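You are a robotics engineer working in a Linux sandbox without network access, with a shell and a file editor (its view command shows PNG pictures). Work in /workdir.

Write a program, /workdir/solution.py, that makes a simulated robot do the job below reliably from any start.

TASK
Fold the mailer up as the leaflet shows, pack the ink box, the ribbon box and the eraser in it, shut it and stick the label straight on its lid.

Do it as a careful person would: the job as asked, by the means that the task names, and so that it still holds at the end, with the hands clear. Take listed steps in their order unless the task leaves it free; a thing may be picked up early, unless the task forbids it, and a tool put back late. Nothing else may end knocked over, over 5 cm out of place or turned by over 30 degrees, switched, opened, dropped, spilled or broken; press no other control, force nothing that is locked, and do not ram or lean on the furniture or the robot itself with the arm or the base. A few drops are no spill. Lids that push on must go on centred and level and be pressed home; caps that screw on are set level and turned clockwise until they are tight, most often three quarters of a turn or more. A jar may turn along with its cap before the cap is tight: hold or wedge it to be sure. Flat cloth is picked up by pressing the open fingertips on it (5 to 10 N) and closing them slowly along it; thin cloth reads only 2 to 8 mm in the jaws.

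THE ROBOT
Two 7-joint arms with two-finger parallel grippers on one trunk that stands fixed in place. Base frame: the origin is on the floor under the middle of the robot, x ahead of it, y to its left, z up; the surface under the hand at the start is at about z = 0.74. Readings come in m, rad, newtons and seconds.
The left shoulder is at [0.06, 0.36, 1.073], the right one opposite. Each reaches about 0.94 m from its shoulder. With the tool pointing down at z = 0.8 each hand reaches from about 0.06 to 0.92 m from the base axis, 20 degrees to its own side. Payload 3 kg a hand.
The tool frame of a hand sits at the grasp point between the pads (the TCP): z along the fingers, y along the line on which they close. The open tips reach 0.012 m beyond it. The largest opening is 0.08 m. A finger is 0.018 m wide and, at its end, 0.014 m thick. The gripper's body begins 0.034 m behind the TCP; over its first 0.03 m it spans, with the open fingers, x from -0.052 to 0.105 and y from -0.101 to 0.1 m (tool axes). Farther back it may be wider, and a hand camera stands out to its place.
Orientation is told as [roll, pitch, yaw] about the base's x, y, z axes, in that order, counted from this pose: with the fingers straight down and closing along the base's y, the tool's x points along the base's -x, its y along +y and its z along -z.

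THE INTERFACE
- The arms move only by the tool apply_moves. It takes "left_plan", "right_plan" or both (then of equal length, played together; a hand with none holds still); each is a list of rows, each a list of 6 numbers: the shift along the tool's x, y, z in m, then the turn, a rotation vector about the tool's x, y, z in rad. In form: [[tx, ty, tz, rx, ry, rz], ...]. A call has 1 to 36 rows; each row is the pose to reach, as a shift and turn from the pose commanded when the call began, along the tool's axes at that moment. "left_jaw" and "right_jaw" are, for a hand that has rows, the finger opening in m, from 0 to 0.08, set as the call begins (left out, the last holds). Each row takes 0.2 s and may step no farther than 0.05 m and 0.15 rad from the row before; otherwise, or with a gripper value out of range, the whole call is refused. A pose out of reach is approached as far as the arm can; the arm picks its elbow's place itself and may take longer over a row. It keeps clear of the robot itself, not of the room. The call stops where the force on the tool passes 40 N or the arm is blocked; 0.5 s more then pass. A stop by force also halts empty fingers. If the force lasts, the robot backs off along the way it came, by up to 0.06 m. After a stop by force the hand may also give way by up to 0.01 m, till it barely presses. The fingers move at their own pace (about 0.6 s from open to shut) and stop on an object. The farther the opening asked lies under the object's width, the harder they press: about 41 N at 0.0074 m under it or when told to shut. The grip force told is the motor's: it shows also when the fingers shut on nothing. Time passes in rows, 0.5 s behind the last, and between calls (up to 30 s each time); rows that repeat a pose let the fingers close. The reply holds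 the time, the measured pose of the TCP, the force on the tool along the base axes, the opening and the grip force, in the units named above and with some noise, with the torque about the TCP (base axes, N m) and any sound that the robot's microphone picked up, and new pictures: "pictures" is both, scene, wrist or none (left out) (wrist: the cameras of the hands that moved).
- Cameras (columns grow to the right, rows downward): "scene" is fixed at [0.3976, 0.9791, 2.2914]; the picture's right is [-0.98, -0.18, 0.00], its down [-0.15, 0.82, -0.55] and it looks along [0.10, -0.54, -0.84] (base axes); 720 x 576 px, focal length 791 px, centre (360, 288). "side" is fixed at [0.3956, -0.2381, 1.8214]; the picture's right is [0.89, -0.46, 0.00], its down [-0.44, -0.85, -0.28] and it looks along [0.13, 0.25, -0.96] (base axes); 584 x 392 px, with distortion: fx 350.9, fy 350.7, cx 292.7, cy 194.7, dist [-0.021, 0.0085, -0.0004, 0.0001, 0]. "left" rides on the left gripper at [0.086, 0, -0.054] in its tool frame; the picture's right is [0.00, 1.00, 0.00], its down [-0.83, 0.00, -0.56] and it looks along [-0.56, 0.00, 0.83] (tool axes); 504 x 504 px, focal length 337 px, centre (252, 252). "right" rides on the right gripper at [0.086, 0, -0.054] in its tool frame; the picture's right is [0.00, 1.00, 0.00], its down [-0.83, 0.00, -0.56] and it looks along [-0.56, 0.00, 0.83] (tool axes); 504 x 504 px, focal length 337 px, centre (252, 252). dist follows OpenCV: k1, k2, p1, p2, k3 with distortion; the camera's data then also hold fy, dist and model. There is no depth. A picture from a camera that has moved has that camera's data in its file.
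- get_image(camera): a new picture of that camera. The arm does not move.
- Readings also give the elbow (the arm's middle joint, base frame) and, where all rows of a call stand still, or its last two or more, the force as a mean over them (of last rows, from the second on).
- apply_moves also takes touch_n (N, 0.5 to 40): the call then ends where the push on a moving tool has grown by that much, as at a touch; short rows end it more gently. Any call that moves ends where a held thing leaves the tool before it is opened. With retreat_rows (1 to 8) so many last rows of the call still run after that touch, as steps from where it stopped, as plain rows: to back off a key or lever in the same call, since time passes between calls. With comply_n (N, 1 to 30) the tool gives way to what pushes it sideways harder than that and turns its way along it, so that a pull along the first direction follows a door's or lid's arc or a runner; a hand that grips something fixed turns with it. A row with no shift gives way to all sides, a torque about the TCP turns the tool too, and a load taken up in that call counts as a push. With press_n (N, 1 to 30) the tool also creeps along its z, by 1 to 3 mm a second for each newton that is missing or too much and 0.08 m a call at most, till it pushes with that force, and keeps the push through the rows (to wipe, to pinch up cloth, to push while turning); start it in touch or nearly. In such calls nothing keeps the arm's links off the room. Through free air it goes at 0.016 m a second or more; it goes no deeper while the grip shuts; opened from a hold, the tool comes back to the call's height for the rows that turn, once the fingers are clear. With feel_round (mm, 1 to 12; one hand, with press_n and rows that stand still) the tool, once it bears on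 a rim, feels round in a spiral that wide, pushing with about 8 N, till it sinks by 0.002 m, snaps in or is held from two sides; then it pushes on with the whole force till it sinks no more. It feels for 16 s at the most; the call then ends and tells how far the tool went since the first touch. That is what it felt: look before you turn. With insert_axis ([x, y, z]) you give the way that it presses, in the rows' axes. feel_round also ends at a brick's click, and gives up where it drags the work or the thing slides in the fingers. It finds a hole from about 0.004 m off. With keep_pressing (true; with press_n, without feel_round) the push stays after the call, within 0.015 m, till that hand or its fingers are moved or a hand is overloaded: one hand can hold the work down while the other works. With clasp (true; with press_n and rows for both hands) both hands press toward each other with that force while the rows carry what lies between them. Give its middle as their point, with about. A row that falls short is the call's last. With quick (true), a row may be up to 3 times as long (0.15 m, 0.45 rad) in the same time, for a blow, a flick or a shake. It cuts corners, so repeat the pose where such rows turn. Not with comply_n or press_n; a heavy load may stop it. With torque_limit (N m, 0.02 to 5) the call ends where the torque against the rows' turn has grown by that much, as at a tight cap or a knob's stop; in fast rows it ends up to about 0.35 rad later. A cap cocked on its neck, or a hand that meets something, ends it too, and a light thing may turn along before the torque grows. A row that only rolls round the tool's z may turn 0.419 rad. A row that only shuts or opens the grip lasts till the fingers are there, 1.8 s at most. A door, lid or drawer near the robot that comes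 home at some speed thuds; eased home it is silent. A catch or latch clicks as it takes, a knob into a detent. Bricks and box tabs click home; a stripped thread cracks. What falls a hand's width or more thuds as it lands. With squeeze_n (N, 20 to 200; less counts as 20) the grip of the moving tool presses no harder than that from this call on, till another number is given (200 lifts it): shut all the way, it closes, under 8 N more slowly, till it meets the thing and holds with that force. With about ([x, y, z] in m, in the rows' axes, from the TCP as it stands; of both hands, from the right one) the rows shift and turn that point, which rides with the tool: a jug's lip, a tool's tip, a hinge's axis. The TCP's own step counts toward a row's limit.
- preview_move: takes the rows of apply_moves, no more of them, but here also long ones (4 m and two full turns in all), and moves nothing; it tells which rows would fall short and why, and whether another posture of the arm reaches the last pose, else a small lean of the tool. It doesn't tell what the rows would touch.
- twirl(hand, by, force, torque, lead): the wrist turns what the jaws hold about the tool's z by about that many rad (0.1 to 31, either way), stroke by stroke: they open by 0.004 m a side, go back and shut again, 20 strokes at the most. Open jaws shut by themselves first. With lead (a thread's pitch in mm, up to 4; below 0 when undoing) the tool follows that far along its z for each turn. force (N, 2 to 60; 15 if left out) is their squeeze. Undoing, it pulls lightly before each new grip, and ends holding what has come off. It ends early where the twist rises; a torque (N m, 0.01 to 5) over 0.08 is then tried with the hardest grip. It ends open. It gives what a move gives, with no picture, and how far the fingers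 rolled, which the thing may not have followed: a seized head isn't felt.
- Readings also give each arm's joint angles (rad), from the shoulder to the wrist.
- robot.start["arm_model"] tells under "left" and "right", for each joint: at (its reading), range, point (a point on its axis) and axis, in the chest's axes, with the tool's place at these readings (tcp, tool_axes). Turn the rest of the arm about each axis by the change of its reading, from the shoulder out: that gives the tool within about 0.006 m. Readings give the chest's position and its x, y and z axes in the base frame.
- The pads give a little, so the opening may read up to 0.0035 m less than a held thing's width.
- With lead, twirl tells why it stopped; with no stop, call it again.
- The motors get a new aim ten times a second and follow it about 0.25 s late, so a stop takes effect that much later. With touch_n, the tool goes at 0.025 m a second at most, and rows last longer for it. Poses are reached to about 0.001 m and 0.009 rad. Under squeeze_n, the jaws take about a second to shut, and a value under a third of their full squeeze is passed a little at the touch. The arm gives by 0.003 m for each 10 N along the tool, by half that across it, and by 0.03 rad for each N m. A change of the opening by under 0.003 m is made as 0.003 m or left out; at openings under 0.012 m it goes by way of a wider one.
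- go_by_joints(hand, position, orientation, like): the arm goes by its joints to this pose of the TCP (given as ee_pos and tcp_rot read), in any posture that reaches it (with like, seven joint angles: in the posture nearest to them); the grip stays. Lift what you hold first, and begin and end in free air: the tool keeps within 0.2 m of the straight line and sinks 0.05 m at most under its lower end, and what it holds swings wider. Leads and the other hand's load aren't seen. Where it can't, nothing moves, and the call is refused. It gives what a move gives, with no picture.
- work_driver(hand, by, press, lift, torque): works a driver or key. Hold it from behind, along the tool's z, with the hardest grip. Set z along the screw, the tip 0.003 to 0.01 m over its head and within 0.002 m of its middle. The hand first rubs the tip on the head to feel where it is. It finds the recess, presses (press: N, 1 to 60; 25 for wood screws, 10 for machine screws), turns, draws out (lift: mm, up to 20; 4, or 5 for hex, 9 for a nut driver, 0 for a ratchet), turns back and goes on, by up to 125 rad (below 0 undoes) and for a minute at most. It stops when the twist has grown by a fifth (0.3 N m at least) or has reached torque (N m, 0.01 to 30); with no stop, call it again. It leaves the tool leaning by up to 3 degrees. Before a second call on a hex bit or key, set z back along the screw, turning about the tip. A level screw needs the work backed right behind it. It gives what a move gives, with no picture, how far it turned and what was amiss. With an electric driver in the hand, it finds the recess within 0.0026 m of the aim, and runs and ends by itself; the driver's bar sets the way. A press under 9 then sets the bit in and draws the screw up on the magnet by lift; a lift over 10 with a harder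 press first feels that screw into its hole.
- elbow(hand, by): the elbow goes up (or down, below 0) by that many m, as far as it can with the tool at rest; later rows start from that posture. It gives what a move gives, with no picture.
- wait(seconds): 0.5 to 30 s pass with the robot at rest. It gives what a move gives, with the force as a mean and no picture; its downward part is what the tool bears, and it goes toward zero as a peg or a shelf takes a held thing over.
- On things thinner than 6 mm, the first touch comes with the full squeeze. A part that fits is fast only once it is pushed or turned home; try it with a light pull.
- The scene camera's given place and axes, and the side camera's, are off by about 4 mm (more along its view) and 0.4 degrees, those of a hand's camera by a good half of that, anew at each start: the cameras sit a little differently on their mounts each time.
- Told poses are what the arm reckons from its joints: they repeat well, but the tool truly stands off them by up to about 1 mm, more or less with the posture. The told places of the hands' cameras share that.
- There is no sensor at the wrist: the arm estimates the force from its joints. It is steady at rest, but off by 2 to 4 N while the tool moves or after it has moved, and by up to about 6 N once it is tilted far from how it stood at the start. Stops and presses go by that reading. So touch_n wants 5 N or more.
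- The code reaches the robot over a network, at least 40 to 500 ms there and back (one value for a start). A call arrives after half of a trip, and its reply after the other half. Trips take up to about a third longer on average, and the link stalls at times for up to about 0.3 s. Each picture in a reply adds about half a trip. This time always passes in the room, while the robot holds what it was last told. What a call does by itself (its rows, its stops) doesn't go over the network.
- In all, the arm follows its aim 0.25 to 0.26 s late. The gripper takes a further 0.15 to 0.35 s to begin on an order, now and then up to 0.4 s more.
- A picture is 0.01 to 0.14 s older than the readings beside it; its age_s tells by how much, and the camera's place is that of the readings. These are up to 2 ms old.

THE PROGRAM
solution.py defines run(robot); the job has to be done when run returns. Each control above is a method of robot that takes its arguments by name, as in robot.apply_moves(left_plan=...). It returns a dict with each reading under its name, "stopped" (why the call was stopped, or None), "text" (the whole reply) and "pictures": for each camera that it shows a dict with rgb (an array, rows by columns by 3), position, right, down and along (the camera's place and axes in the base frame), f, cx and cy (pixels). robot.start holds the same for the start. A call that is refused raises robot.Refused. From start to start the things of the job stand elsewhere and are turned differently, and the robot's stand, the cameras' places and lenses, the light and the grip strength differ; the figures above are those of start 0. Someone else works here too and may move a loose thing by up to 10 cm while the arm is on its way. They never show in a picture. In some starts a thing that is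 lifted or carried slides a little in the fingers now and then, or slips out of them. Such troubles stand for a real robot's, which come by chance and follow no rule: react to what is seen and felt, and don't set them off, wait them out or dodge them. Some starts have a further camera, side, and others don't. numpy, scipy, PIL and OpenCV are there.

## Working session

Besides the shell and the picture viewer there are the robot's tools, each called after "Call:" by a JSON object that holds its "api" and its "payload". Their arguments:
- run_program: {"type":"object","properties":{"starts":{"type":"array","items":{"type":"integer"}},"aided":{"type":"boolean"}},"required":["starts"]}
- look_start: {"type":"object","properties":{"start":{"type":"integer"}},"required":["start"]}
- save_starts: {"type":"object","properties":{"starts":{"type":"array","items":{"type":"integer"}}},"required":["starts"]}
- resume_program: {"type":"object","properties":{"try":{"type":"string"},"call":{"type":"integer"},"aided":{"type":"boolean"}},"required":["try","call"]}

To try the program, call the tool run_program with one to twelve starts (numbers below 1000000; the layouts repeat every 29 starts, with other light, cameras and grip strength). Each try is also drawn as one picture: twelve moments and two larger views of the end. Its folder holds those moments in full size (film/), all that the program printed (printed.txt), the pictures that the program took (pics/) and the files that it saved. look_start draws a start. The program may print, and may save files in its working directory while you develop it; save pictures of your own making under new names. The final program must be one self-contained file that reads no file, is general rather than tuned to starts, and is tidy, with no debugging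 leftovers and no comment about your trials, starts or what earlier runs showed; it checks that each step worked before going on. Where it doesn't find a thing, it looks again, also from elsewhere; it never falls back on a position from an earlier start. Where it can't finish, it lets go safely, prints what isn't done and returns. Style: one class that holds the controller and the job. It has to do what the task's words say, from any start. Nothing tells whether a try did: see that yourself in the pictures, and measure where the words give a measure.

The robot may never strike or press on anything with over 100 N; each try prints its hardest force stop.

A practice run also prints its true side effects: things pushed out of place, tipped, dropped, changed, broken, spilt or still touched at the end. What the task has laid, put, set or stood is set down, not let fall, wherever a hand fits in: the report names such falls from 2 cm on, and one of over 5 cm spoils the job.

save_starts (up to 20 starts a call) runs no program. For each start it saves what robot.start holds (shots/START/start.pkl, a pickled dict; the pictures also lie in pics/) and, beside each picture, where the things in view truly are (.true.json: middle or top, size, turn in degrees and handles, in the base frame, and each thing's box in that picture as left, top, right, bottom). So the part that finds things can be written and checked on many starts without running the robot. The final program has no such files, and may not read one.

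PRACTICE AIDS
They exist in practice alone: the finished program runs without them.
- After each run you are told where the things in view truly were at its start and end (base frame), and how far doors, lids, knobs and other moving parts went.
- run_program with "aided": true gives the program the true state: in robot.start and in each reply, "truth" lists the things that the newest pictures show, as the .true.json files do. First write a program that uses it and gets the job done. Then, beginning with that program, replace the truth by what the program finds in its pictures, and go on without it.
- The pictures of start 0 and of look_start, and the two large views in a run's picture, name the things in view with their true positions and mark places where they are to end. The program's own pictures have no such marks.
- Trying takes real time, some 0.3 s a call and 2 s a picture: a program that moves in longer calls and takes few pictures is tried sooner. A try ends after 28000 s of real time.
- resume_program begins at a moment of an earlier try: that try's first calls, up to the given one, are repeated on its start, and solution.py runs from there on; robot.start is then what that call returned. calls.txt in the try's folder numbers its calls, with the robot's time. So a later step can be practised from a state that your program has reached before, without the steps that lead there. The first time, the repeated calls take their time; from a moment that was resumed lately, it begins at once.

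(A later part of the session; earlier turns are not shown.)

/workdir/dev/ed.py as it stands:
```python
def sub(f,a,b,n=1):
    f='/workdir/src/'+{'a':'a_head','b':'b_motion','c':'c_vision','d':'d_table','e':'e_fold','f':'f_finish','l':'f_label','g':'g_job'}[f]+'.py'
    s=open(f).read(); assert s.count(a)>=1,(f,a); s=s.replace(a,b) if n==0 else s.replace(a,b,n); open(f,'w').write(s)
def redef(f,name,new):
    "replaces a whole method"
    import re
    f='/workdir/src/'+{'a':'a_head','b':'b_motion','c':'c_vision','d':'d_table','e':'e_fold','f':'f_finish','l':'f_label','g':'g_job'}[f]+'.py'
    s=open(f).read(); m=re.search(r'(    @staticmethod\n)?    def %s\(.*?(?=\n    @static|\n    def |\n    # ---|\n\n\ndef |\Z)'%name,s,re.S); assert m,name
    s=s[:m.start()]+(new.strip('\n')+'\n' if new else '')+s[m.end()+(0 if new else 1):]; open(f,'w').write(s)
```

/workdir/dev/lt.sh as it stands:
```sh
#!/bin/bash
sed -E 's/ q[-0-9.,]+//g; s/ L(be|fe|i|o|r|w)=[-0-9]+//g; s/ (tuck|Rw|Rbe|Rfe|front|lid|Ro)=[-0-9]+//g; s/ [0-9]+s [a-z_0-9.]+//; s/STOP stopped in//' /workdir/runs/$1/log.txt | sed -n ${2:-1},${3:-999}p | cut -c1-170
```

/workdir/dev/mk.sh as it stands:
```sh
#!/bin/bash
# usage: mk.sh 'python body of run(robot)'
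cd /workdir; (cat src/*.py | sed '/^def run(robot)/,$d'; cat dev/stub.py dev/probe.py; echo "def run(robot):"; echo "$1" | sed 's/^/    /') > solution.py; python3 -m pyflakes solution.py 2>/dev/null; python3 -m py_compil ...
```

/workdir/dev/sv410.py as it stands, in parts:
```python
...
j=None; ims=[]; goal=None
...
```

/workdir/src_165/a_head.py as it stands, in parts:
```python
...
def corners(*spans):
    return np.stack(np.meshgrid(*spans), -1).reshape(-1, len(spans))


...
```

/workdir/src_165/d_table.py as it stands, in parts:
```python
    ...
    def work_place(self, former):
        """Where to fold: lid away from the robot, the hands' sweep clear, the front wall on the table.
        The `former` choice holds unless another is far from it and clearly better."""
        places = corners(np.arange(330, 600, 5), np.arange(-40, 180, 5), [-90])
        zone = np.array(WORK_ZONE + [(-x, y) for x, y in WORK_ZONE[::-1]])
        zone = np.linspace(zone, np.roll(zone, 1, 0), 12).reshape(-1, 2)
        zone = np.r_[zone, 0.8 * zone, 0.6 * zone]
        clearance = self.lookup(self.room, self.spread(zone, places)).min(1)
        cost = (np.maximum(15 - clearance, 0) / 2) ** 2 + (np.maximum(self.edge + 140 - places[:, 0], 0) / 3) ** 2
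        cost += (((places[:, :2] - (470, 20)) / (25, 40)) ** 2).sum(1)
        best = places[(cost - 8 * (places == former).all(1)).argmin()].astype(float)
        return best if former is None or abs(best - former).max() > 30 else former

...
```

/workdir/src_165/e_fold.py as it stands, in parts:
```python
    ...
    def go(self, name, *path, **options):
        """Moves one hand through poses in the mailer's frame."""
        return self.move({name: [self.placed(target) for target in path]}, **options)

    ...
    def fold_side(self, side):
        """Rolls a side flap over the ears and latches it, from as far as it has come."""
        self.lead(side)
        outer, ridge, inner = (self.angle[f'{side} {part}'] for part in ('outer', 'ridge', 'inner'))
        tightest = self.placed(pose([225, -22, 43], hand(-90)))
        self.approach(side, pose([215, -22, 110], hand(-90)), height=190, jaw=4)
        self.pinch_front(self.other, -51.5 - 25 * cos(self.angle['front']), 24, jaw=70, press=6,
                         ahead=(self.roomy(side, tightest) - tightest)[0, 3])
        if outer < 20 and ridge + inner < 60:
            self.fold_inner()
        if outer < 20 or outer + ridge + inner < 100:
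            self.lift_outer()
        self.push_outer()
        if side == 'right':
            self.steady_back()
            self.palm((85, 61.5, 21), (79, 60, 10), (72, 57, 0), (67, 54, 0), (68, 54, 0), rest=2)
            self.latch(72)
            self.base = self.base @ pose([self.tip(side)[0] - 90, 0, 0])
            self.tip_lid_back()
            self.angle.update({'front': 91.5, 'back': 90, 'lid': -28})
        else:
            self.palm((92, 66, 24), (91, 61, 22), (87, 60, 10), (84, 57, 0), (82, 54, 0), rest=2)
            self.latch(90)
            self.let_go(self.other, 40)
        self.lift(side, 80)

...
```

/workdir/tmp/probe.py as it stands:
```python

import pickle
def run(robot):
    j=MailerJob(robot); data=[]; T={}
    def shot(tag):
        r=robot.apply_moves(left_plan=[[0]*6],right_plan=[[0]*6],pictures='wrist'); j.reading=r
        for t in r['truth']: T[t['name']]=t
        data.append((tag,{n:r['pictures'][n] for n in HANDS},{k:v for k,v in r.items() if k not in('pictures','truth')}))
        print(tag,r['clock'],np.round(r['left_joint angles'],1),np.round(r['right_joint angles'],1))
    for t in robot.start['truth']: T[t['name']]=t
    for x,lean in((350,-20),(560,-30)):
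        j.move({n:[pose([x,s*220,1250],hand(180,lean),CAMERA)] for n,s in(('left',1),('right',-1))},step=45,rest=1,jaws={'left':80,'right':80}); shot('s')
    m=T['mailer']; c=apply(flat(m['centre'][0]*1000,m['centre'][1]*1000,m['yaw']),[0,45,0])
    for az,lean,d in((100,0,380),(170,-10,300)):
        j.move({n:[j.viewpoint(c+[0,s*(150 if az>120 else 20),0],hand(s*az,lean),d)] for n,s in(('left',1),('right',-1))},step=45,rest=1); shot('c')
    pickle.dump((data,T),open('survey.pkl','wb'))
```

```bash
cd /workdir; sed -n 263,303p runs/167_start411/log.txt | sed -E 's/ q[-0-9.,]+//g; s/ L(be|fe|i|o|r|w)=[-0-9]+//g; s/ (tuck|Rw|lid)=[-0-9]+//g' | cut -c1-200; grep -n inspect runs/167_start411/marks.txt | sed -n 5,8p | cut -c1-170
```

```text
[262] 556s let_go.glide R(117.9,-6.4,115.5) F(1,0,-1) o22.6g0 M(-1,1,2 y0 t0) front=90 Rbe=79 Rfe=82 Ri=80 Rr=2 | right hand out of reach, approached as far as the arm can: row 3 (row 3: the arm would
[263] 559s recover.let_go L(-66.2,-50.3,22.8) F(-1,-2,-0) o22.6g0 M(-1,1,1 y0 t0) front=87 Rbe=79 Rfe=77 Ri=80 Rr=2
[264] 560s let_go.glide L(-72.0,-23.3,87.7) F(0,-0,0) o22.6g0 M(-2,3,1 y-2 t0) front=87 Rbe=79 Rfe=77 Ri=80 Ro=22 Rr=1
[265] 563s travel.glide L(-162.3,39.7,240.6) F(-1,-1,-1) o80.0g0 M(-2,3,1 y-2 t0) back=63 front=87 Rbe=79 Rfe=77 Ri=80 Ro=22 Rr=1
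[266] 565s travel.straighten L(-161.4,40.2,246.4) F(-2,-0,-2) o80.0g0 M(-2,3,1 y-2 t0) back=63 front=87 Rbe=79 Rfe=77 Ri=80 Ro=22 Rr=1
[267] 566s travel.glide L(-144.5,39.7,245.7) F(-1,1,-1) o80.0g0 M(-2,3,1 y-2 t0) back=63 front=87 Rbe=79 Rfe=77 Ri=80 Ro=22 Rr=1
[268] 570s travel.glide R(144.2,40.2,245.3) F(-1,-0,1) o79.8g0 M(-2,3,1 y-2 t0) Rbe=79 Rfe=77 Ri=80 Rr=1
[269] 573s travel.glide R(558.6,141.3,339.1) F(1,-0,1) o79.8g0 M(-2,3,1 y-2 t0) back=63 front=87
[270] 577s travel.straighten R(557.5,141.6,339.9) F(0,1,1) o79.8g0 M(-2,3,1 y-2 t0) back=63 front=87
[271] 581s travel.glide R(144.1,41.4,245.9) F(2,-0,1) o79.8g0 M(-2,3,1 y-2 t0) Rbe=79 Rfe=77 Ri=80 Rr=1
[272] 582s travel.glide R(143.9,41.1,245.8) F(2,-0,1) o79.8g0 M(-2,3,1 y-2 t0) Rbe=79 Rfe=77 Ri=80 Rr=1
[273] 583s watch.look L(-144.5,40.0,246.2) F(-1,-1,-0) o80.0g0 R(143.9,41.1,245.8) F(2,-0,1) o79.8g0 M(-2,3,1 y-2 t0) Rbe=79 Rfe=77 Ri=80 Rr=1
[274] 584s side_latched.look L(-143.3,32.8,246.2) F(-1,-1,0) o80.0g0 R(145.0,40.2,245.8) F(2,-0,1) o79.8g0 M(0,-1,1 y-1 t0) Rbe=79 Rfe=77 Ri=80 Rr=1
[275] 588s travel.glide R(215.6,-21.5,190.2) F(1,2,1) o3.2g0 M(1,-0,1 y-0 t0) Rbe=79 Rfe=77 Ri=80 Ro=22 Rr=1
[276] 589s travel.straighten R(214.6,-22.2,189.9) F(1,1,0) o3.2g0 M(1,-0,1 y-0 t0) Rbe=79 Rfe=77 Ri=80 Ro=22 Rr=1
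[277] 591s travel.glide R(215.5,-22.0,110.3) F(0,0,0) o3.2g0 M(1,-0,1 y-0 t0) Rbe=79 Rfe=77 Ri=80 Ro=22 Rr=1
[278] 592s travel.glide L(-65.8,-46.7,194.3) F(1,-1,0) o69.9g0 M(1,-0,1 y-0 t0) Rbe=79 Rfe=77 Ri=80 Ro=22 Rr=1
[279] 594s travel.straighten L(-65.8,-46.3,194.5) F(-2,-1,1) o69.9g0 M(1,-0,1 y-0 t0) Rbe=79 Rfe=77 Ri=80 Ro=22 Rr=1
[280] 596s travel.glide L(-65.8,-39.2,110.3) F(-1,-0,-2) o69.9g0 M(1,-0,1 y-0 t0) front=87 Rfe=77 Ri=80 Ro=22 Rr=1
[281] 597s fold_side.pinch_front L(-65.7,-46.4,61.8) F(-2,-1,0) o69.9g0 M(1,-0,1 y-0 t0) back=63 front=87 Ri=80 Rr=1
[282] 600s fold_side.pinch_front L(-66.2,-46.1,24.1) F(-0,-1,0) o69.9g0 M(1,-0,1 y-0 t0) back=63 front=87 Ri=80 Ro=22 Rr=1
[283] 602s fold_side.pinch_front L(-65.9,-50.4,25.2) F(-0,-1,1) o2.6g44 M(-0,2,2 y1 t0) back=63 front=89 Ri=80 Ro=18 Rr=1
[284] 603s fold_side.pinch_front L(-65.9,-50.3,25.1) F(1,-3,27) o2.6g44 M(-0,2,2 y1 t0) back=63 front=89 Ri=80 Ro=17 Rr=1
[285] 607s fold_side.push_outer R(119.1,-13.7,46.5) F(6,1,3) o80.0g1 M(-0,2,2 y1 t0) front=90 Rbe=79 Rfe=77 Ri=121 Ro=13 Rr=5
[286] 611s fold_side.push_outer R(71.6,-9.6,87.4) F(5,2,5) o80.0g1 M(-5,4,2 y2 t0) front=89 Rbe=128 Rfe=166 Ri=122 Ro=60 Rr=6 STOP stopped in row 17 (right hand): the force on the tool passed its limi
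[287] 612s fold_side.push_outer L(-69.9,-50.3,24.8) F(-18,-4,29) o2.6g44 M(-5,3,1 y2 t0) front=90 Rbe=128 Rfe=168 Ri=122 Ro=61 Rr=6
[288] 614s fold_side.push_outer R(58.9,-16.7,72.5) F(3,1,2) o79.8g0 M(-1,2,2 y1 t0) front=90 Rbe=91 Rfe=95 Ri=139 Ro=34 Rr=8
[289] 616s fold_side.push_outer R(63.4,-16.7,70.0) F(1,-0,2) o69.9g0 M(-1,3,2 y1 t0) front=90 Rbe=85 Rfe=93 Ri=139 Ro=26 Rr=7
[290] 618s fold_side.push_outer R(66.3,-16.9,68.2) F(-1,0,2) o62.9g0 M(-1,3,2 y1 t0) front=90 Rbe=83 Rfe=93 Ri=138 Ro=24 Rr=7
[291] 619s fold_side.push_outer R(68.7,-17.0,65.9) F(-1,0,4) o55.7g0 M(-1,3,2 y1 t0) front=90 Rbe=82 Rfe=93 Ri=139 Ro=22 Rr=7
[292] 621s fold_side.push_outer R(71.4,-17.0,64.3) F(-1,-1,4) o49.6g0 M(-0,3,2 y1 t0) front=90 Rbe=81 Rfe=93 Ri=138 Ro=21 Rr=7
[293] 624s fold_side.push_outer R(69.4,-16.6,29.2) F(1,-0,4) o45.5g0 M(-0,3,2 y1 t0) front=90 Rbe=79 Rfe=93 Ri=154 Ro=17 Rr=22
[294] 626s steady_back.palm R(69.9,-19.8,20.9) F(4,1,11) o45.8g0 M(-0,2,1 y1 t0) front=90 Rbe=79 Rfe=93 Ri=154 Rr=26
[295] 628s fold_side.steady_back L(-64.3,-51.3,22.9) F(-0,-0,-0) o29.6g0 M(-1,2,2 y1 t0) front=87 Rbe=79 Rfe=93 Ri=154 Rr=26
[296] 629s fold_side.steady_back L(-65.0,-46.5,62.0) F(0,0,-1) o29.6g0 M(-1,2,2 y1 t0) back=60 front=87 Rbe=79 Rfe=93 Ri=154 Rr=26
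[297] 635s fly.glide L(-82.1,138.1,64.5) F(1,1,-2) o80.0g0 M(-1,2,2 y1 t0) back=60 front=87 Rbe=79 Rfe=93 Ri=154 Rr=26
[298] 636s fly.glide L(-82.3,115.2,45.2) F(1,0,-1) o80.0g0 M(-1,2,2 y1 t0) back=60 front=87 Rbe=79 Rfe=93 Ri=154 Rr=26
[299] 638s fold_side.steady_back L(-82.9,62.5,45.3) F(-1,1,-1) o80.0g0 M(-1,1,2 y1 t0) back=88 front=87 Rbe=79 Rfe=93 Ri=154 Rr=26
[300] 643s fold_side.palm R(63.3,-20.9,7.4) F(4,-0,7) o45.8g1 M(-4,-10,1 y7 t0) back=74 front=86 Rbe=79 Rfe=98 Ri=154 Rr=26
[301] 646s latch.palm R(63.3,-21.3,12.9) F(1,-1,0) o23.8g0 M(-13,-13,1 y8 t0) back=73 front=83 Rbe=79 Rfe=102 Ri=154 Ro=5 Rr=21
[302] 647s latch.palm R(66.5,-21.5,16.2) F(-1,0,-1) o15.9g0 M(-15,-14,1 y9 t0) back=72 front=83 Rbe=79 Rfe=101 Ri=153 Ro=6 Rr=18
14:[237] 496s inspect 0.90 front=87 back=63 lid=14 tuck=1 Rfe=74 Rbe=85 |  M(0,-1,2 y0 t0) Lbe=78 Lfe=76 lid=14 Rbe=79 Rfe=77 tuck=1
17:[273] 583s inspect 0.94 lid=15 tuck=-0 Ro=22 Rr=1 Ri=81 |  M(0,-1,1 y-1 t0) Lbe=78 Lfe=76 lid=14 Rbe=79 Rfe=77 Ri=80 Rr=1 tuck=1
23:[391] 801s inspect 0.45 lid=-65 tuck=57 Ro=12 Rr=13 Ri=93 |  M(1,-2,1 y-1 t0) Lbe=78 Lfe=76 lid=-4 Rbe=79 Rfe=93 Ri=93 Rr=12 tuck=-2
24:[394] 804s inspect 0.33 lid=-63 tuck=36 Ro=15 Rr=13 Ri=94 |  M(1,-2,1 y-1 t0) Lbe=78 Lfe=76 lid=-4 Rbe=79 Rfe=93 Ri=93 Rr=12 tuck=-2
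```

```bash
cd /workdir; grep -n "STOP" runs/167_start410/log.txt | sed -E 's/ q[-0-9.,]+//g; s/ L(be|fe|i|o|r|w)=[-0-9]+//g; s/ (tuck|Rw|lid)=[-0-9]+//g' | cut -c1-230; sed -n 462,486p runs/167_start410/log.txt | sed -E 's/ q[-0-9.,]+//g; s/ [LR](be|fe|i|o|r|w)=[-0-9]+//g; s/ (tuck|Rw|lid|front|back)=[-0-9]+//g' | cut -c1-170; grep inspect runs/167_start410/marks.txt | sed -n 6,9p | cut -c1-150; sed -n 1,110p src/f_finish.py
```

```text
326:[325] 762s fold_side.push_outer R(73.6,-9.9,86.8) F(9,-6,39) o70.3g0 M(-5,3,2 y2 t0) front=90 Rbe=133 Rfe=170 Ri=122 Ro=66 Rr=5 STOP stopped in row 6 (right hand): the force on the tool passed its limit at 41 N (the readings a
328:[327] 766s fold_side.push_outer R(73.2,-8.1,87.2) F(2,-0,9) o69.9g0 M(-6,4,2 y3 t0) front=90 Rbe=84 Rfe=108 Ri=104 Ro=64 Rr=6 STOP stopped in row 13 (right hand): the force on the tool passed its limit at 44 N (the readings ar
366:[365] 859s latch.palm R(70.6,-20.2,17.7) F(-0,-2,3) o16.3g0 M(-19,-2,1 y1 t0) back=85 front=88 Rbe=89 Rfe=90 Ri=108 Ro=90 Rr=66 STOP stopped in row 4 (right hand): the held thing left the tool; the commanded pose is now the me
424:[423] 998s latch.palm L(-88.6,-21.2,17.3) F(3,-1,2) o16.0g0 M(-1,-0,1 y0 t0) front=90 Rfe=89 Ri=92 Ro=90 Rr=87 STOP stopped in row 6 (left hand): the held thing left the tool; the commanded pose is now the measured one
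454:[453] 1062s attempt.pack L(-39.9,3.3,18.0) F(-2,0,1) o42.9g39 M(1,-2,1 y1 t0) back=89 front=90 Ri=92 MOVED ink box [  1.  12. -28.] 0 STOP stopped in row 10 (left hand): the force on the tool changed by as much as was asked; t
[461] 1078s travel.glide R(601.0,110.4,299.9) F(-1,-1,-0) o79.4g0 M(-1,-1,1 y1 t0)
[462] 1080s travel.glide L(-186.4,207.9,209.7) F(1,-0,2) o80.2g0 M(-1,-1,1 y1 t0)
[463] 1082s travel.glide L(-186.0,207.1,90.2) F(-1,-0,-1) o80.2g0 M(-1,-1,1 y1 t0)
[464] 1084s pick.look L(-185.9,207.0,90.3) F(-1,-1,-0) o80.2g0 M(-1,-1,1 y1 t0)
[465] 1086s pick.settle L(-191.8,206.6,31.4) F(-1,-1,1) o61.9g0 M(-1,-1,1 y1 t0) MOVED ribbon box [ 64. -53.   0.] -7
[466] 1088s pack.pick L(-192.5,206.9,6.0) F(-0,-1,3) o61.9g0 M(-1,-1,1 y1 t0)
[467] 1090s pack.pick L(-192.7,206.8,5.8) F(-0,-1,2) o0.0g28 M(-1,-1,1 y1 t0)
[468] 1092s recover.let_go L(-192.7,206.8,5.8) F(-0,-1,2) o20.1g0 M(-1,-1,1 y1 t0)
[469] 1094s let_go.glide L(-192.8,206.6,75.3) F(-1,-1,0) o20.1g0 M(-1,-1,1 y1 t0)
[470] 1096s travel.glide R(600.4,110.6,300.2) F(-1,-1,-1) o79.4g0 M(-1,-1,1 y1 t0)
[471] 1099s travel.glide L(-0.3,-7.8,209.6) F(-1,-1,-1) o79.8g0 M(-1,-1,1 y1 t0)
[472] 1101s travel.straighten L(0.8,-7.2,209.8) F(-0,-2,-0) o79.8g0 M(-1,-1,1 y1 t0)
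[473] 1102s travel.glide L(-0.4,-6.3,209.8) F(0,-2,-0) o79.8g0 M(-1,-1,1 y1 t0)
[474] 1103s locate.look L(-0.4,-6.3,209.8) F(0,-2,-0) o79.8g0 M(-1,-1,1 y1 t0)
[475] 1105s travel.glide L(-56.2,45.6,411.7) F(-1,-1,-1) o79.8g0 M(-1,-1,1 y1 t0)
[476] 1107s travel.glide L(-56.1,45.5,411.5) F(-1,-1,-1) o79.8g0 M(-1,-1,1 y1 t0)
[477] 1108s travel.glide R(503.6,71.1,411.1) F(0,-1,-0) o79.4g0 M(-1,-1,1 y1 t0)
[478] 1110s travel.glide R(503.4,71.1,411.3) F(0,-1,-0) o79.4g0 M(-1,-1,1 y1 t0)
[479] 1111s overview.look L(-56.1,45.4,411.5) F(-0,-1,1) o79.8g0 R(503.4,71.1,411.3) F(0,-1,-0) o79.4g0 M(-1,-1,1 y1 t0)
[480] 1113s travel.glide L(66.6,204.7,419.1) F(0,-2,-0) o79.8g0 M(-1,-1,1 y1 t0)
[481] 1114s travel.glide L(66.6,205.1,418.6) F(0,-2,-0) o79.8g0 M(-1,-1,1 y1 t0)
[482] 1117s travel.glide R(366.0,219.6,418.1) F(-0,-2,1) o79.4g0 M(-1,-1,1 y1 t0)
[483] 1118s travel.glide R(366.3,219.5,418.2) F(-0,-2,1) o79.4g0 M(-1,-1,1 y1 t0)
[484] 1119s overview.look L(66.4,205.1,418.6) F(0,-1,-0) o79.8g0 R(366.3,219.5,418.2) F(-0,-2,1) o79.4g0 M(-1,-1,1 y1 t0)
[485] 1122s travel.glide R(601.9,109.2,300.4) F(-1,-0,-0) o79.4g0 M(-1,-1,1 y1 t0)
[311] 728s inspect 0.79 lid=16 tuck=0 Ro=25 Rr=3 Ri=80 |  M(0,-0,1 y1 t0) Lbe=80 Lfe=76 lid=15 Rbe=78 Rfe=79 Ri=82 Rr=1 tuck=1
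[340] 796s inspect 0.77 lid=6 tuck=8 Ro=35 Rr=4 Ri=80 |  M(-1,-1,1 y1 t0) Lbe=80 Lfe=76 lid=15 Rbe=81 Ri=82 Ro=35 Rr=2 tuck=1
[386] 903s inspect 0.85 lid=-31 tuck=1 Ro=90 Rr=88 Ri=92 |  M(-0,-1,1 y0 t0) Lbe=80 Lfe=76 lid=-28 Rbe=89 Ri=91 Ro=90 Rr=88 tuck=-2
[441] 1034s inspect 0.85 lid=-28 tuck=-1 Lo=92 Lr=88 Li=92 |  M(1,-2,1 y1 t0) Lbe=89 Lo=90 Lr=89 lid=-28 Rbe=89 Ro=90 Rr=87 tuck=-1
    # ---------------------------------------------------------------- packing and shutting

    def carry(self, name, way_in):
        """Takes a held item, low where the table is free, to the hand's side of the mailer and along the way in."""
        here, sign = self.aim[name], SIGN[name]
        x, y, z = apply(np.linalg.inv(self.base), here[:3, 3])
        beside = self.base @ pose([250 * sign, 0, z], hand(-90))
        path = [here, pose(apply(self.base, (sign * max(sign * x, 250), y, z)), here[:3, :3]),
                pose(beside[:3, 3], here[:3, :3])]
        way = np.linspace([step[:3, 3] for step in path[:-1]], [step[:3, 3] for step in path[1:]], 12)
        path.append(pose(beside[:3, 3], hand(-sign * (self.twist(name, here) + self.twist(name, beside)) / 2)))
        height = 26 if self.lookup(self.room, way[2:]).min() > 60 else 85
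        self.glide(name, [raised(step, height) for step in (*path, beside)], step=30, rest=0)
        self.go(name, *way_in, step=40, rest=2)

    def locate(self, item):
        """Looks into the tray for the item; where it isn't there, looks for it all over the table."""
        name = self.packer(item)
        self.withdraw(PARTNER[name])
        self.travel(name, self.base @ self.viewpoint((0, 10, 0), hand(-90, -20), 310), height=210, jaw=80)
        views = self.look([name])
        self.fit(views, ['lid'])
        for shift in (0, 90, -90, None):
            found = self.find_item(views, item)
            if found is not None:
                self.items[item] = found
                self.mark('%s at %s %.0f' % (item, (np.linalg.inv(self.base) @ found)[:2, 3].round(), heading(np.linalg.inv(self.base) @ found)))
                return
            if shift is not None:
                views = self.overview(shift)
        raise RuntimeError(f'the {item} was not found')

    def in_tray(self, item):
        return (abs(self.local(self.items[item])[:2, 3]) < (85, 50)).all()

    def seated(self, item):
        """Whether the item lies in its place, clear of where the wings and the tuck flap will go."""
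        place = self.local(self.items[item])
        return abs(wrap(heading(place) - 90, 180)) < 15 and (abs(place[:2, 3] - SLOTS[item][:2]) < (12, 11)).all()

    def regrip(self, name, item):
        """Takes an item in the tray by its upper edges. One that lies against a side wall is first pried off it: the
        jaws open with one finger on its top while the other one pushes the wall away."""
        for _ in range(3):
            x, y = self.local(self.items[item])[:2, 3]
            if abs(x) < 41 or item == 'eraser':
                break
            side = np.sign(x)
            self.approach(name, pose([side * min(abs(x), 54), np.clip(y, -15, 20), 34], hand(-90, 0, -6 * side)),
                          height=210, jaw=0)
            self.feel(name, (0, 0, -1), 5, first=8, stiffness=2.5, limit=22)
            self.nudge(name, (-18 * side, 0, 2), jaw=42, step=3, rest=4)
            self.lift(name, 60)
            self.locate(item)
        place = self.local(self.items[item])
        turn = hand(np.clip(wrap(heading(place) + 90, 180), -12, 12) - 90, 0, -np.clip(place[0, 3] / 4, -12, 12))
        target = pose([place[0, 3], np.clip(place[1, 3], -15, 20), 15], turn)
        self.approach(name, target @ pose([0, 0, -70]), height=210, jaw=ITEMS[item][1] + 9)
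        self.go(name, target @ pose([0, 0, -28]), step=15, rest=0)
        self.go(name, target, step=4, touch_n=7)
        self.move({name: [self.aim[name]]}, jaw=0, rest=5)
        return np.linalg.inv(place) @ target if self.holds(name, ITEMS[item][1]) else None

    def packer(self, item):
        return 'left' if self.items[item][1, 3] > self.base[1, 3] else 'right'

    def pack(self, item):
        """Lays the item on the tray's floor: the boxes at its ends, the eraser between them."""
        self.lead('right')
        name, inside = self.packer(item), self.in_tray(item)
        x, y, roll, height = SLOTS[item]
        self.withdraw(PARTNER[name])
        grip = self.regrip(name, item) if inside else self.pick(name, item)
        if grip is None:
            raise RuntimeError(f'the {item} was not caught')

        def over(across, rise):
            return pose([across, y, height + rise], hand(-90, 0, roll), (np.linalg.inv(grip)[0, 3], 0, 0))

        side, clear = SIGN[name], 80 - height + abs(roll) / 4
        if inside:
            self.go(name, raised(self.local(self.aim[name]), 22), over(0.7 * x, 28), step=8)
        else:
            self.carry(name, [over(190 * side, 28), over(150 * side, clear), over(0.7 * x, clear),
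                              over(0.7 * x, clear - 1), over(0.7 * x, 30)])
        if not self.holds(name, ITEMS[item][1]):
            raise RuntimeError(f'the {item} has slipped out')
        self.go(name, over(0.8 * x, 12), over(x, 4), over(x, 0), step=4, touch_n=7)
        self.let_go(name, 8)

    @staticmethod
    def on_lid(x, inside, along, turn, at=(0, 0, 0)):
        """A pose by the upright lid: `inside` in front of it and `along` above its hinge."""
        return pose([x, 52 - inside, 58.3 + along], turn, at)

    def pinch_wing(self, side, behind):
        """Sweeps a wing forward from `behind` the upright lid and pinches it flat against the lid; jaws that stall
        before they press are shut anew."""
        self.lead(side)

        def back(x, inside, azimuth=25):
            return self.on_lid(x, inside, 52, hand(azimuth, 60), (-9, 36, 0))

        def astride(x, inside, azimuth, along):
            return self.on_lid(x, inside, along, hand(azimuth, 60), (-9, 0, 0))

        self.approach(side, pose([200, 80, 230], hand(0, 30)), height=230, jaw=44)
        self.go(side, raised(back(125, -behind), 100), back(121, -behind))
        self.go(side, back(121, -3), step=15, rest=0)
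        self.go(side, *[back(*polar(40 - angle / 25, angle, 1.5) + (82, 0), np.interp(angle, [20, 80], [25, 0]))
```

```bash
cd /workdir/dev; cat > e1.py <<'E'
from ed import *
sub('d','''        """Where to fold: lid away from the robot, the hands' sweep clear, the front wall on the table.
        The `former` choice holds unless another is far from it and clearly better."""
        places = corners(np.arange(330, 600, 5), np.arange(-40, 180, 5), [-90])
''','''        """Where to fold: lid away from the robot, the hands' sweep clear, the front wall on the table, and not so near
        the left shoulder that the arms would meet. The `former` choice holds unless a distant one is much better."""
        places = corners(np.arange(330, 600, 5), np.arange(-40, 180, 5), [-90])
        places = places[places[:, 0] - places[:, 1] >= 225]
''')
sub('d','''        best = places[(cost - 8 * (places == former).all(1)).argmin()].astype(float)
''','''        best = places[np.where((places == former).all(1), cost / 2 - 8, cost).argmin()].astype(float)
''')
sub('e','if outer < 20 or outer + ridge + inner < 100:','if outer < 30 or outer + ridge + inner < 100:')
E
python3 e1.py; cd ..; diff -r src src_165; python3 dev/sv410.py 166_start410 005,011 069,077 101,108 130,136 156,162 183,190 300,305 | cut -c1-110
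cat >> dev/probe.py <<'E'
def halflift(j):
    done=set(); lo=j.lift_outer; go=j.go
    def lift_outer():
        if j.main in done: return lo()
        done.add(j.main)
        def cut(name,*p,**k):
            if len(p)==19: go(name,*p[:14],**k); raise RuntimeError('test')
            return go(name,*p,**k)
        j.go=cut
        try: lo()
        finally: del j.go
    j.lift_outer=lift_outer
E
dev/mk.sh 'dev(robot,[*ALL[:3],halflift,ALL[3]])'
```

```text
diff -r src/d_table.py src_165/d_table.py
118,119c118,119
<         """Where to fold: lid away from the robot, the hands' sweep clear, the front wall on the table, and not so near
<         the left shoulder that the arms would meet. The `former` choice holds unless a distant one is much better."""
---
>         """Where to fold: lid away from the robot, the hands' sweep clear, the front wall on the table.
>         The `former` choice holds unless another is far from it and clearly better."""
121d120
<         places = places[places[:, 0] - places[:, 1] >= 225]
128c127
<         best = places[np.where((places == former).all(1), cost / 2 - 8, cost).argmin()].astype(float)
---
>         best = places[(cost - 8 * (places == former).all(1)).argmin()].astype(float)
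diff -r src/e_fold.py src_165/e_fold.py
388c388
<         if outer < 30 or outer + ridge + inner < 100:
---
>         if outer < 20 or outer + ridge + inner < 100:
('005', '011') [412. -49.] 19 edge 240.0 goal [370. 125. -90.] fresh [370. 125. -90.] {'i': [364.0, 311.0], 'r
('069', '077') [412. -49.] 19 edge 240.0 goal [370. 125. -90.] fresh [370. 125. -90.] {'i': [453.0, 448.0], 'r
('101', '108') [390. -50.] -10 edge 245.0 goal [370. 125. -90.] fresh [375.   0. -90.] {'i': [453.0, 448.0], '
('130', '136') [403.  81.] -16 edge 240.0 goal [370. 125. -90.] fresh [370. 125. -90.] {'i': [453.0, 448.0], '
('156', '162') [364. 138.] -78 edge 240.0 goal [400.  25. -90.] fresh [400.  25. -90.] {'i': [453.0, 448.0], '
('183', '190') [364. 138.] -78 edge 240.0 goal [370. 125. -90.] fresh [370. 125. -90.] {'i': [453.0, 448.0], '
('300', '305') [375. 174.] -90 edge 240.0 goal [370. 125. -90.] fresh [370. 125. -90.] {'i': [483.0, 476.0], '
```

Call:
{"api": "run_program", "payload": {"starts": [410,411], "aided": true}}

```text
start 410: the program ran to its end; ended at 1452 s after 670 calls; force stops 3, the hardest at 46 N; side effects: none; picture: runs/168_start410/film.png
truly, at the start (base frame, m): mailer middle [0.413, -0.049, 0.741], turned 19.0 degrees; ink box middle [0.361, 0.313, 0.749], turned -81.0 degrees; mailer inside top [0.412, -0.045, 0.743], turned 19.0 degrees; ribbon box middle [0.539, 0.192, 0.748], turned 159.0 degrees; eraser middle [0.341, -0.247, 0.748], turned -28.0 degrees; label middle [0.38, -0.369, 0.799], turned -82.0 degrees; label feeder middle [0.417, -0.364, 0.775], turned -82.0 degrees; mailer front wall middle [0.44, -0.124, 0.741], turned to 0.0 degrees (shut 90.0, open 0.0); mailer left front ear middle [0.333, -0.16, 0.741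], turned to -0.0 degrees (shut 90.0, open 0.0); mailer right front ear middle [0.545, -0.086, 0.741], turned to -0.0 degrees (shut 90.0, open 0.0); mailer left outer wall middle [0.298, -0.089, 0.741], turned to -0.0 degrees (shut 90.0, open 0.0); mailer left wall top middle [0.268, -0.1, 0.741], turned to -0.0 degrees (shut 90.0, open 0.0); mailer right lid wing middle [0.458, 0.135, 0.741], turned to 0.0 degrees (shut 90.0, open 0.0); mailer left inner wall middle [0.239, -0.11, 0.741], turned to -0.0 degrees (shut 90.0, open 0.0); mailer right outer wall middle [0.529, -0.009, 0.741], turned to -0.0 degrees (shut 90.0, open 0.0); mailer right back ear middle [0.494, 0.062, 0.741], turned to 0.0 degrees (shut 90.0, open 0.0)
truly, at the end (base frame, m): mailer middle [0.338, 0.09, 0.773], turned -67.0 degrees; ink box middle [0.439, 0.458, 0.749], turned -81.0 degrees; mailer inside top [0.342, 0.092, 0.772], turned -67.0 degrees; ribbon box middle [0.561, 0.361, 0.748], turned 159.0 degrees; eraser middle [0.312, -0.266, 0.748], turned -21.0 degrees; label middle [0.38, -0.369, 0.799], turned -82.0 degrees; mailer left front ear middle [0.293, 0.174, 0.815], turned to 75.6 degrees (shut 90.0, open 0.0); mailer right inner wall middle [0.416, -0.037, 0.802], turned to 92.3 degrees (shut 90.0, open 0.0); mailer right front ear middle [0.368, 0.0, 0.815], turned to 80.0 degrees (shut 90.0, open 0.0); mailer right wall top middle [0.403, -0.049, 0.78], turned to 7.5 degrees (shut 90.0, open 0.0); mailer left wall top middle [0.278, 0.231, 0.773], turned to -0.3 degrees (shut 90.0, open 0.0); mailer left outer wall middle [0.29, 0.202, 0.773], turned to 0.0 degrees (shut 90.0, open 0.0); mailer right outer wall middle [0.388, -0.021, 0.776], turned to 8.7 degrees (shut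 90.0, open 0.0); mailer front wall middle [0.314, 0.08, 0.828], turned to 85.1 degrees (shut 90.0, open 0.0); mailer left inner wall middle [0.266, 0.26, 0.773], turned to 0.3 degrees (shut 90.0, open 0.0); mailer right back ear middle [0.438, 0.029, 0.763], turned to 76.7 degrees (shut 90.0, open 0.0)
truly, parts that move: mailer front wall turns from 90 (shut) to 0 (open) degrees: 0 at the start, 0 to 151.4 on the way, 85.1 at the end; mailer left front ear turns from 90 (shut) to 0 (open) degrees: -0 at the start, -36 to 146 on the way, 75.6 at the end; mailer right front ear turns from 90 (shut) to 0 (open) degrees: -0 at the start, -36 to 148.3 on the way, 80 at the end; mailer left outer wall turns from 90 (shut) to 0 (open) degrees: -0 at the start, -0 to 0.7 on the way, 0 at the end; mailer left wall top turns from 90 (shut) to 0 (open) degrees: -0 at the start, -0.5 to -0 on the way, -0.3 at the end; mailer right lid wing turns from 90 (shut) to 0 (open) degrees: 0 at the start, -0.8 to 0 on the way, -0.6 at the end; mailer left inner wall turns from 90 (shut) to 0 (open) degrees: -0 at the start, -0 to 0.5 on the way, 0.3 at the end; mailer right outer wall turns from 90 (shut) to 0 (open) degrees: -0 at the start, -0.3 to 54.8 on the way, 8.7 at the end
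trouble: test
trouble: the mailer does not look as it should
trouble: stopped in row 3 (right hand): the force on the tool passed its limit at 45 N (the readings are from after the stop); the commanded pose is now the measured one
trouble: the mailer does not look as it should
FAILED roll_sides() the mailer does not look as it should

start 411: the program ran to its end; ended at 1176 s after 569 calls; force stops 2, the hardest at 40 N; side effects: none; picture: runs/168_start411/film.png
truly, at the start (base frame, m): mailer middle [0.343, 0.099, 0.741], turned -89.0 degrees; ink box middle [0.6, 0.305, 0.749], turned 147.0 degrees; mailer inside top [0.347, 0.099, 0.743], turned -89.0 degrees; ribbon box middle [0.447, 0.388, 0.748], turned -24.0 degrees; eraser middle [0.38, -0.286, 0.748], turned -8.0 degrees; label middle [0.559, -0.169, 0.799], turned -73.0 degrees; label feeder middle [0.595, -0.158, 0.775], turned -73.0 degrees; mailer right lid wing middle [0.503, -0.001, 0.741], turned to 0.0 degrees (shut 90.0, open 0.0); mailer left lid wing middle [0.501, 0.204, 0.741], turned to 0.0 degrees (shut 90.0, open 0.0); mailer left back ear middle [0.42, 0.213, 0.741], turned to 0.0 degrees (shut 90.0, open 0.0); mailer right back ear middle [0.423, -0.012, 0.741], turned to 0.0 degrees (shut 90.0, open 0.0); mailer left inner wall middle [0.341, 0.284, 0.741], turned to -0.0 degrees (shut 90.0, open 0.0); leaflet middle [0.782, 0.029, 0.873], turned -88.0 degrees; mailer left wall top middle [0.341, 0.253, 0.741], turned to -0.0 degrees (shut 90.0, open 0.0); mailer right inner wall middle [0.345, -0.085, 0.741], turned to -0.0 degrees (shut 90.0, open 0.0); mailer left outer wall middle [0.342, 0.221, 0.741], turned to -0.0 degrees (shut 90.0, open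 0.0)
truly, at the end (base frame, m): mailer middle [0.397, 0.165, 0.741], turned -89.0 degrees; ink box middle [0.602, 0.389, 0.749], turned 147.0 degrees; mailer inside top [0.401, 0.165, 0.743], turned -89.0 degrees; ribbon box middle [0.471, 0.439, 0.748], turned -24.0 degrees; eraser middle [0.38, -0.286, 0.748], turned -8.0 degrees; label middle [0.559, -0.169, 0.799], turned -73.0 degrees; mailer right lid wing middle [0.474, 0.064, 0.843], turned to -0.1 degrees (shut 90.0, open 0.0); mailer left lid wing middle [0.469, 0.269, 0.843], turned to -0.0 degrees (shut 90.0, open 0.0); mailer tuck flap middle [0.506, 0.168, 0.909], turned to -1.0 degrees (shut 90.0, open 0.0); mailer right wall top middle [0.399, 0.075, 0.799], turned to 86.1 degrees (shut 90.0, open 0.0); mailer left wall top middle [0.395, 0.255, 0.799], turned to 89.0 degrees (shut 90.0, open 0.0); mailer lid middle [0.471, 0.167, 0.843], turned to -26.3 degrees (shut 90.0, open 0.0); mailer right back ear middle [0.428, 0.076, 0.769], turned to 89.4 degrees (shut 90.0, open 0.0); mailer left back ear middle [0.424, 0.256, 0.769], turned to 89.4 degrees (shut 90.0, open 0.0); mailer right outer wall middle [0.399, 0.072, 0.77], turned to 89.5 degrees (shut 90.0, open 0.0); mailer right inner wall middle [0.398, 0.079, 0.771], turned to 93.2 degrees (shut 90.0, open 0.0)
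truly, parts that move: mailer right lid wing turns from 90 (shut) to 0 (open) degrees: 0 at the start, -0.2 to 0 on the way, -0.1 at the end; mailer left lid wing turns from 90 (shut) to 0 (open) degrees: 0 at the start, 0 to 0 on the way, -0 at the end; mailer left back ear turns from 90 (shut) to 0 (open) degrees: 0 at the start, 0 to 147.6 on the way, 89.4 at the end; mailer right back ear turns from 90 (shut) to 0 (open) degrees: 0 at the start, 0 to 147.6 on the way, 89.4 at the end; mailer left inner wall turns from 90 (shut) to 0 (open) degrees: -0 at the start, -0 to 154.6 on the way, 90.3 at the end; mailer left wall top turns from 90 (shut) to 0 (open) degrees: -0 at the start, -1 to 90.3 on the way, 89 at the end; mailer right inner wall turns from 90 (shut) to 0 (open) degrees: -0 at the start, -0.1 to 154.5 on the way, 93.2 at the end; mailer left outer wall turns from 90 (shut) to 0 (open) degrees: -0 at the start, -0.2 to 90.5 on the way, 89.5 at the end
trouble: test
trouble: test
```

```bash
cd /workdir; cut -c1-150 runs/168_start410/marks.txt | sed -n '14,30p'; n=$(grep -n "lift_outer" runs/168_start410/log.txt | head -1 | cut -d: -f1); sed -n "$((n+1)),$((n+46))p" runs/168_start410/log.txt | sed -E 's/ q[-0-9.,]+//g; s/ L(be|fe|i|o|r|w)=[-0-9]+//g; s/ (tuck|Rw|lid|Rbe)=[-0-9]+//g' | grep -v "travel\." | cut -c1-170
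```

```text
[278] 633s raise_walls()  M(0,-1,2 y1 t0) Lfe=-16 lid=24 Rfe=-16 tuck=1
[302] 693s inspect 0.91 front=81 back=58 lid=20 tuck=2 Lfe=75 Lbe=80 |  M(0,-0,2 y1 t0) Lbe=78 Lfe=76 lid=20 Rfe=-15 tuck=1
[302] 693s ok  M(0,-0,2 y1 t0) Lbe=78 Lfe=76 lid=20 Rfe=-15 tuck=1
[325] 747s inspect 0.94 front=82 back=58 lid=19 tuck=2 Rfe=79 Rbe=77 |  M(0,-1,2 y1 t0) Lbe=78 Lfe=76 lid=20 Rbe=77 Rfe=80 Rw=-1 tuck=1
[325] 747s ok  M(0,-1,2 y1 t0) Lbe=78 Lfe=76 lid=20 Rbe=77 Rfe=80 Rw=-1 tuck=1
[325] 747s turn_ears_in()  M(0,-1,2 y1 t0) Lbe=78 Lfe=76 lid=20 Rbe=77 Rfe=80 Rw=-1 tuck=1
[325] 747s halflift  M(0,-1,2 y1 t0) Lbe=78 Lfe=76 lid=20 Rbe=77 Rfe=80 Rw=-1 tuck=1
[358] 827s inspect 0.77 lid=18 tuck=2 Ro=24 Rr=1 Ri=79 |  M(0,-1,1 y-0 t0) Lbe=78 Lfe=76 lid=20 Rbe=77 Rfe=80 Ri=79 Rr=2 Rw=-1 tuck=1
[404] 927s NO CLICK  M(-18,-25,2 y14 t0) back=68 front=83 Lbe=78 lid=22 Rbe=77 Rfe=91 Ri=154 Rr=26
[419] 955s NO CLICK  M(-18,-26,2 y15 t0) back=67 front=88 Lbe=78 lid=22 Rbe=77 Rfe=91 Ri=154 Rr=26
[434] 982s NO CLICK  M(-18,-28,2 y15 t0) back=66 front=84 Lbe=78 lid=22 Rbe=77 Rfe=90 Ri=154 Rr=26
[449] 1010s NO CLICK  M(-19,-28,2 y16 t0) back=65 front=83 Lbe=78 lid=22 Rbe=77 Rfe=88 Ri=154 Rr=26
[464] 1038s NO CLICK  M(-19,-29,2 y17 t0) back=65 front=82 Lbe=77 lid=22 Rbe=76 Rfe=88 Ri=154 Rr=26
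[479] 1072s inspect 0.50 lid=-68 tuck=49 Ro=13 Rr=13 Ri=93 |  M(0,-0,1 y1 t0) Lbe=77 lid=6 Rbe=77 Rfe=80 Ri=93 Ro=10 Rr=12 tuck=-1
[483] 1078s inspect 0.48 lid=-67 tuck=38 Ro=13 Rr=13 Ri=93 |  M(0,-0,1 y1 t0) Lbe=77 Lfe=76 lid=6 Rbe=77 Rfe=80 Ri=93 Rr=12 tuck=-1
[486] 1082s inspect 0.47 lid=-67 tuck=37 Ro=13 Rr=12 Ri=93 |  M(0,-0,1 y1 t0) Lbe=77 Lfe=76 lid=6 Rbe=77 Rfe=80 Ri=93 Rr=12 tuck=-1
[532] 1186s NO CLICK  M(53,-66,2 y17 t0) back=33 front=85 Lbe=77 lid=28 Rbe=77 Rfe=80 Ri=91 Ro=8
[347] 801s lift_outer.cut R(156.7,-15.9,21.6) F(-4,-2,1) o2.7g39 M(-0,1,2 y1 t0) front=90 Rfe=80 Ri=87 Ro=1 Rr=2
[348] 804s lift_outer.cut R(126.0,-15.6,73.6) F(1,-1,-2) o2.7g39 M(-0,2,2 y1 t0) front=90 Rfe=86 Ri=46 Ro=55
[349] 806s recover.let_go R(125.6,-15.1,74.6) F(1,-0,-1) o22.4g0 M(1,1,2 y1 t0) front=90 Rfe=82 Ri=78 Ro=29 Rr=2
[350] 808s let_go.glide R(115.9,-5.0,143.9) F(1,-0,-0) o22.4g0 M(1,1,2 y1 t0) front=90 Rfe=80 Ri=79
[351] 811s recover.let_go L(-65.2,-50.3,23.6) F(-0,-1,-0) o22.4g0 M(1,1,1 y-0 t0) front=88 Rfe=80 Ri=79
[352] 814s let_go.glide L(-72.8,-37.8,87.6) F(-1,-2,-0) o22.4g0 M(1,1,1 y-0 t0) front=88 Rfe=80 Ri=79 Rr=2
[358] 827s watch.look L(-143.7,40.1,246.6) F(-0,-2,-0) o79.8g0 R(143.3,40.5,246.3) F(-0,-1,-0) o79.8g0 M(1,1,1 y-0 t0) Rfe=80 Ri=79 Rr=2
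[359] 828s side_latched.look L(-144.0,37.9,246.6) F(-0,-1,-0) o79.8g0 R(143.0,38.3,246.3) F(-0,-1,-0) o79.8g0 M(0,-1,1 y-0 t0) Rfe=80 Ri=79 Rr=2
[364] 839s fold_side.pinch_front L(-66.7,-51.3,62.2) F(-0,-0,1) o69.9g0 M(0,-1,1 y-0 t0) back=57 front=88 Ri=79 Ro=22 Rr=2
[365] 842s fold_side.pinch_front L(-66.2,-51.3,23.8) F(-0,-0,1) o69.9g0 M(0,-1,1 y-0 t0) back=57 front=88 Ri=79 Ro=22 Rr=2
[366] 844s fold_side.pinch_front L(-66.1,-51.9,24.7) F(-1,-3,2) o2.7g39 M(0,-1,2 y-0 t0) back=57 front=90 Ri=79 Ro=21 Rr=2
[367] 846s fold_side.pinch_front L(-66.0,-51.7,24.6) F(-1,-5,24) o2.7g39 M(0,0,2 y-0 t0) back=57 front=90 Ri=79 Ro=20 Rr=2
[368] 848s lift_outer.lift_outer R(149.5,-13.6,49.5) F(-0,-1,1) o40.3g0 M(2,0,2 y-0 t0) front=90 Rfe=80 Ri=127 Ro=14 Rr=4 STOP stopped in row 9 (right hand): the force on
[369] 850s lift_outer.lift_outer L(-65.9,-50.5,24.4) F(4,-4,26) o2.7g39 M(0,0,2 y-0 t0) front=90 Rfe=80 Ri=125 Ro=15 Rr=4
[370] 852s lift_outer.lift_outer R(159.8,-15.3,23.1) F(-1,-1,4) o40.3g1 M(0,0,2 y-0 t0) front=90 Rfe=80 Ri=146 Rr=5
[371] 853s lift_outer.lift_outer R(156.9,-15.5,23.1) F(1,-1,2) o0.0g29 M(0,0,2 y-0 t0) front=90 Rfe=80 Ri=124 Rr=4
[372] 858s lift_outer.lift_outer R(103.4,-16.2,83.7) F(2,-1,1) o0.0g29 M(-1,1,2 y-0 t0) front=90 Rfe=80 Ri=83 Ro=16 Rr=1
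[373] 860s lift_outer.lift_outer R(103.3,-15.7,81.1) F(1,-1,2) o20.1g0 M(-1,1,2 y-0 t0) front=90 Rfe=80 Ri=83 Ro=16 Rr=1
[374] 861s lift_outer.lift_outer R(114.6,-15.3,85.0) F(-0,-1,1) o80.2g0 M(-1,1,2 y-0 t0) front=90 Rfe=80 Ri=83 Ro=16 Rr=1
[375] 864s fold_side.push_outer R(117.8,-14.7,46.6) F(1,-1,2) o80.2g0 M(-1,1,2 y-0 t0) front=90 Rfe=80 Ri=115 Ro=10 Rr=3
[376] 868s fold_side.push_outer R(62.8,-15.3,75.6) F(4,-3,4) o80.2g0 M(-3,2,1 y1 t0) front=90 Rfe=91 Ri=132 Ro=34 Rr=6
[377] 870s fold_side.push_outer R(66.8,-15.3,72.0) F(-1,-3,5) o69.9g0 M(-3,2,1 y1 t0) front=90 Rfe=81 Ri=134 Ro=22 Rr=6
[378] 872s fold_side.push_outer R(69.4,-15.2,69.8) F(-2,-2,4) o63.1g0 M(-3,2,2 y1 t0) front=90 Rfe=81 Ri=134 Ro=20 Rr=6
[379] 874s fold_side.push_outer R(72.1,-15.5,67.8) F(-3,-1,2) o55.9g0 M(-3,2,2 y1 t0) front=90 Rfe=80 Ri=134 Ro=18 Rr=5
[380] 875s fold_side.push_outer R(74.8,-15.2,65.7) F(-3,-2,2) o49.8g0 M(-3,2,2 y1 t0) front=90 Rfe=80 Ri=136 Ro=15 Rr=5
[381] 878s fold_side.push_outer R(72.8,-15.0,31.4) F(-3,-2,3) o45.6g0 M(-3,2,2 y1 t0) front=90 Rfe=84 Ri=155 Rr=12
[382] 881s steady_back.palm R(72.7,-20.1,20.7) F(-3,-1,5) o45.6g0 M(-3,1,2 y1 t0) front=90 Rfe=83 Ri=154 Rr=26
[383] 883s fold_side.steady_back L(-67.4,-51.6,23.4) F(-1,-2,-0) o29.6g0 M(-3,1,2 y1 t0) front=89 Rfe=83 Ri=154 Rr=26
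[384] 885s fold_side.steady_back L(-67.4,-46.6,62.9) F(-1,-1,1) o29.6g0 M(-3,1,2 y1 t0) back=57 front=88 Rfe=83 Ri=154 Rr=26
[385] 890s fly.glide L(-86.5,137.9,65.3) F(-1,-1,-1) o80.2g0 M(-3,1,2 y1 t0) back=57 front=85 Rfe=84 Ri=154 Rr=26
[386] 891s fly.glide L(-86.3,114.8,45.6) F(-1,-2,-1) o80.2g0 M(-3,1,2 y1 t0) back=57 front=85 Rfe=84 Ri=154 Rr=26
[387] 894s fold_side.steady_back L(-86.4,62.2,45.3) F(-1,-0,-0) o79.8g0 M(-3,-3,1 y2 t0) back=84 front=85 Rfe=84 Ri=154 Rr=26
[388] 899s fold_side.palm R(67.3,-20.1,8.2) F(1,-2,3) o46.0g0 M(-6,-17,1 y11 t0) back=65 front=84 Rfe=87 Ri=154 Ro=4 Rr=25 MOVED mailer [-15.   3.   0.] 9
[389] 902s latch.palm R(67.7,-20.1,14.4) F(-1,-2,2) o23.9g0 M(-16,-18,1 y11 t0) back=65 front=83 Rfe=89 Ri=153 Ro=6 Rr=19
[390] 904s latch.palm R(70.6,-19.6,17.8) F(-1,-1,1) o16.0g0 M(-16,-19,1 y11 t0) back=65 front=82 Rfe=89 Ri=150 Ro=7 Rr=18
[391] 905s latch.palm R(71.6,-20.4,19.6) F(-1,-1,2) o12.9g0 M(-17,-20,1 y11 t0) back=65 front=82 Rfe=89 Ri=149 Ro=7 Rr=18
[392] 907s latch.palm R(72.3,-19.6,19.8) F(-1,-1,2) o8.0g0 M(-18,-20,1 y12 t0) back=65 front=82 Rfe=91 Ri=149 Ro=8 Rr=18
```

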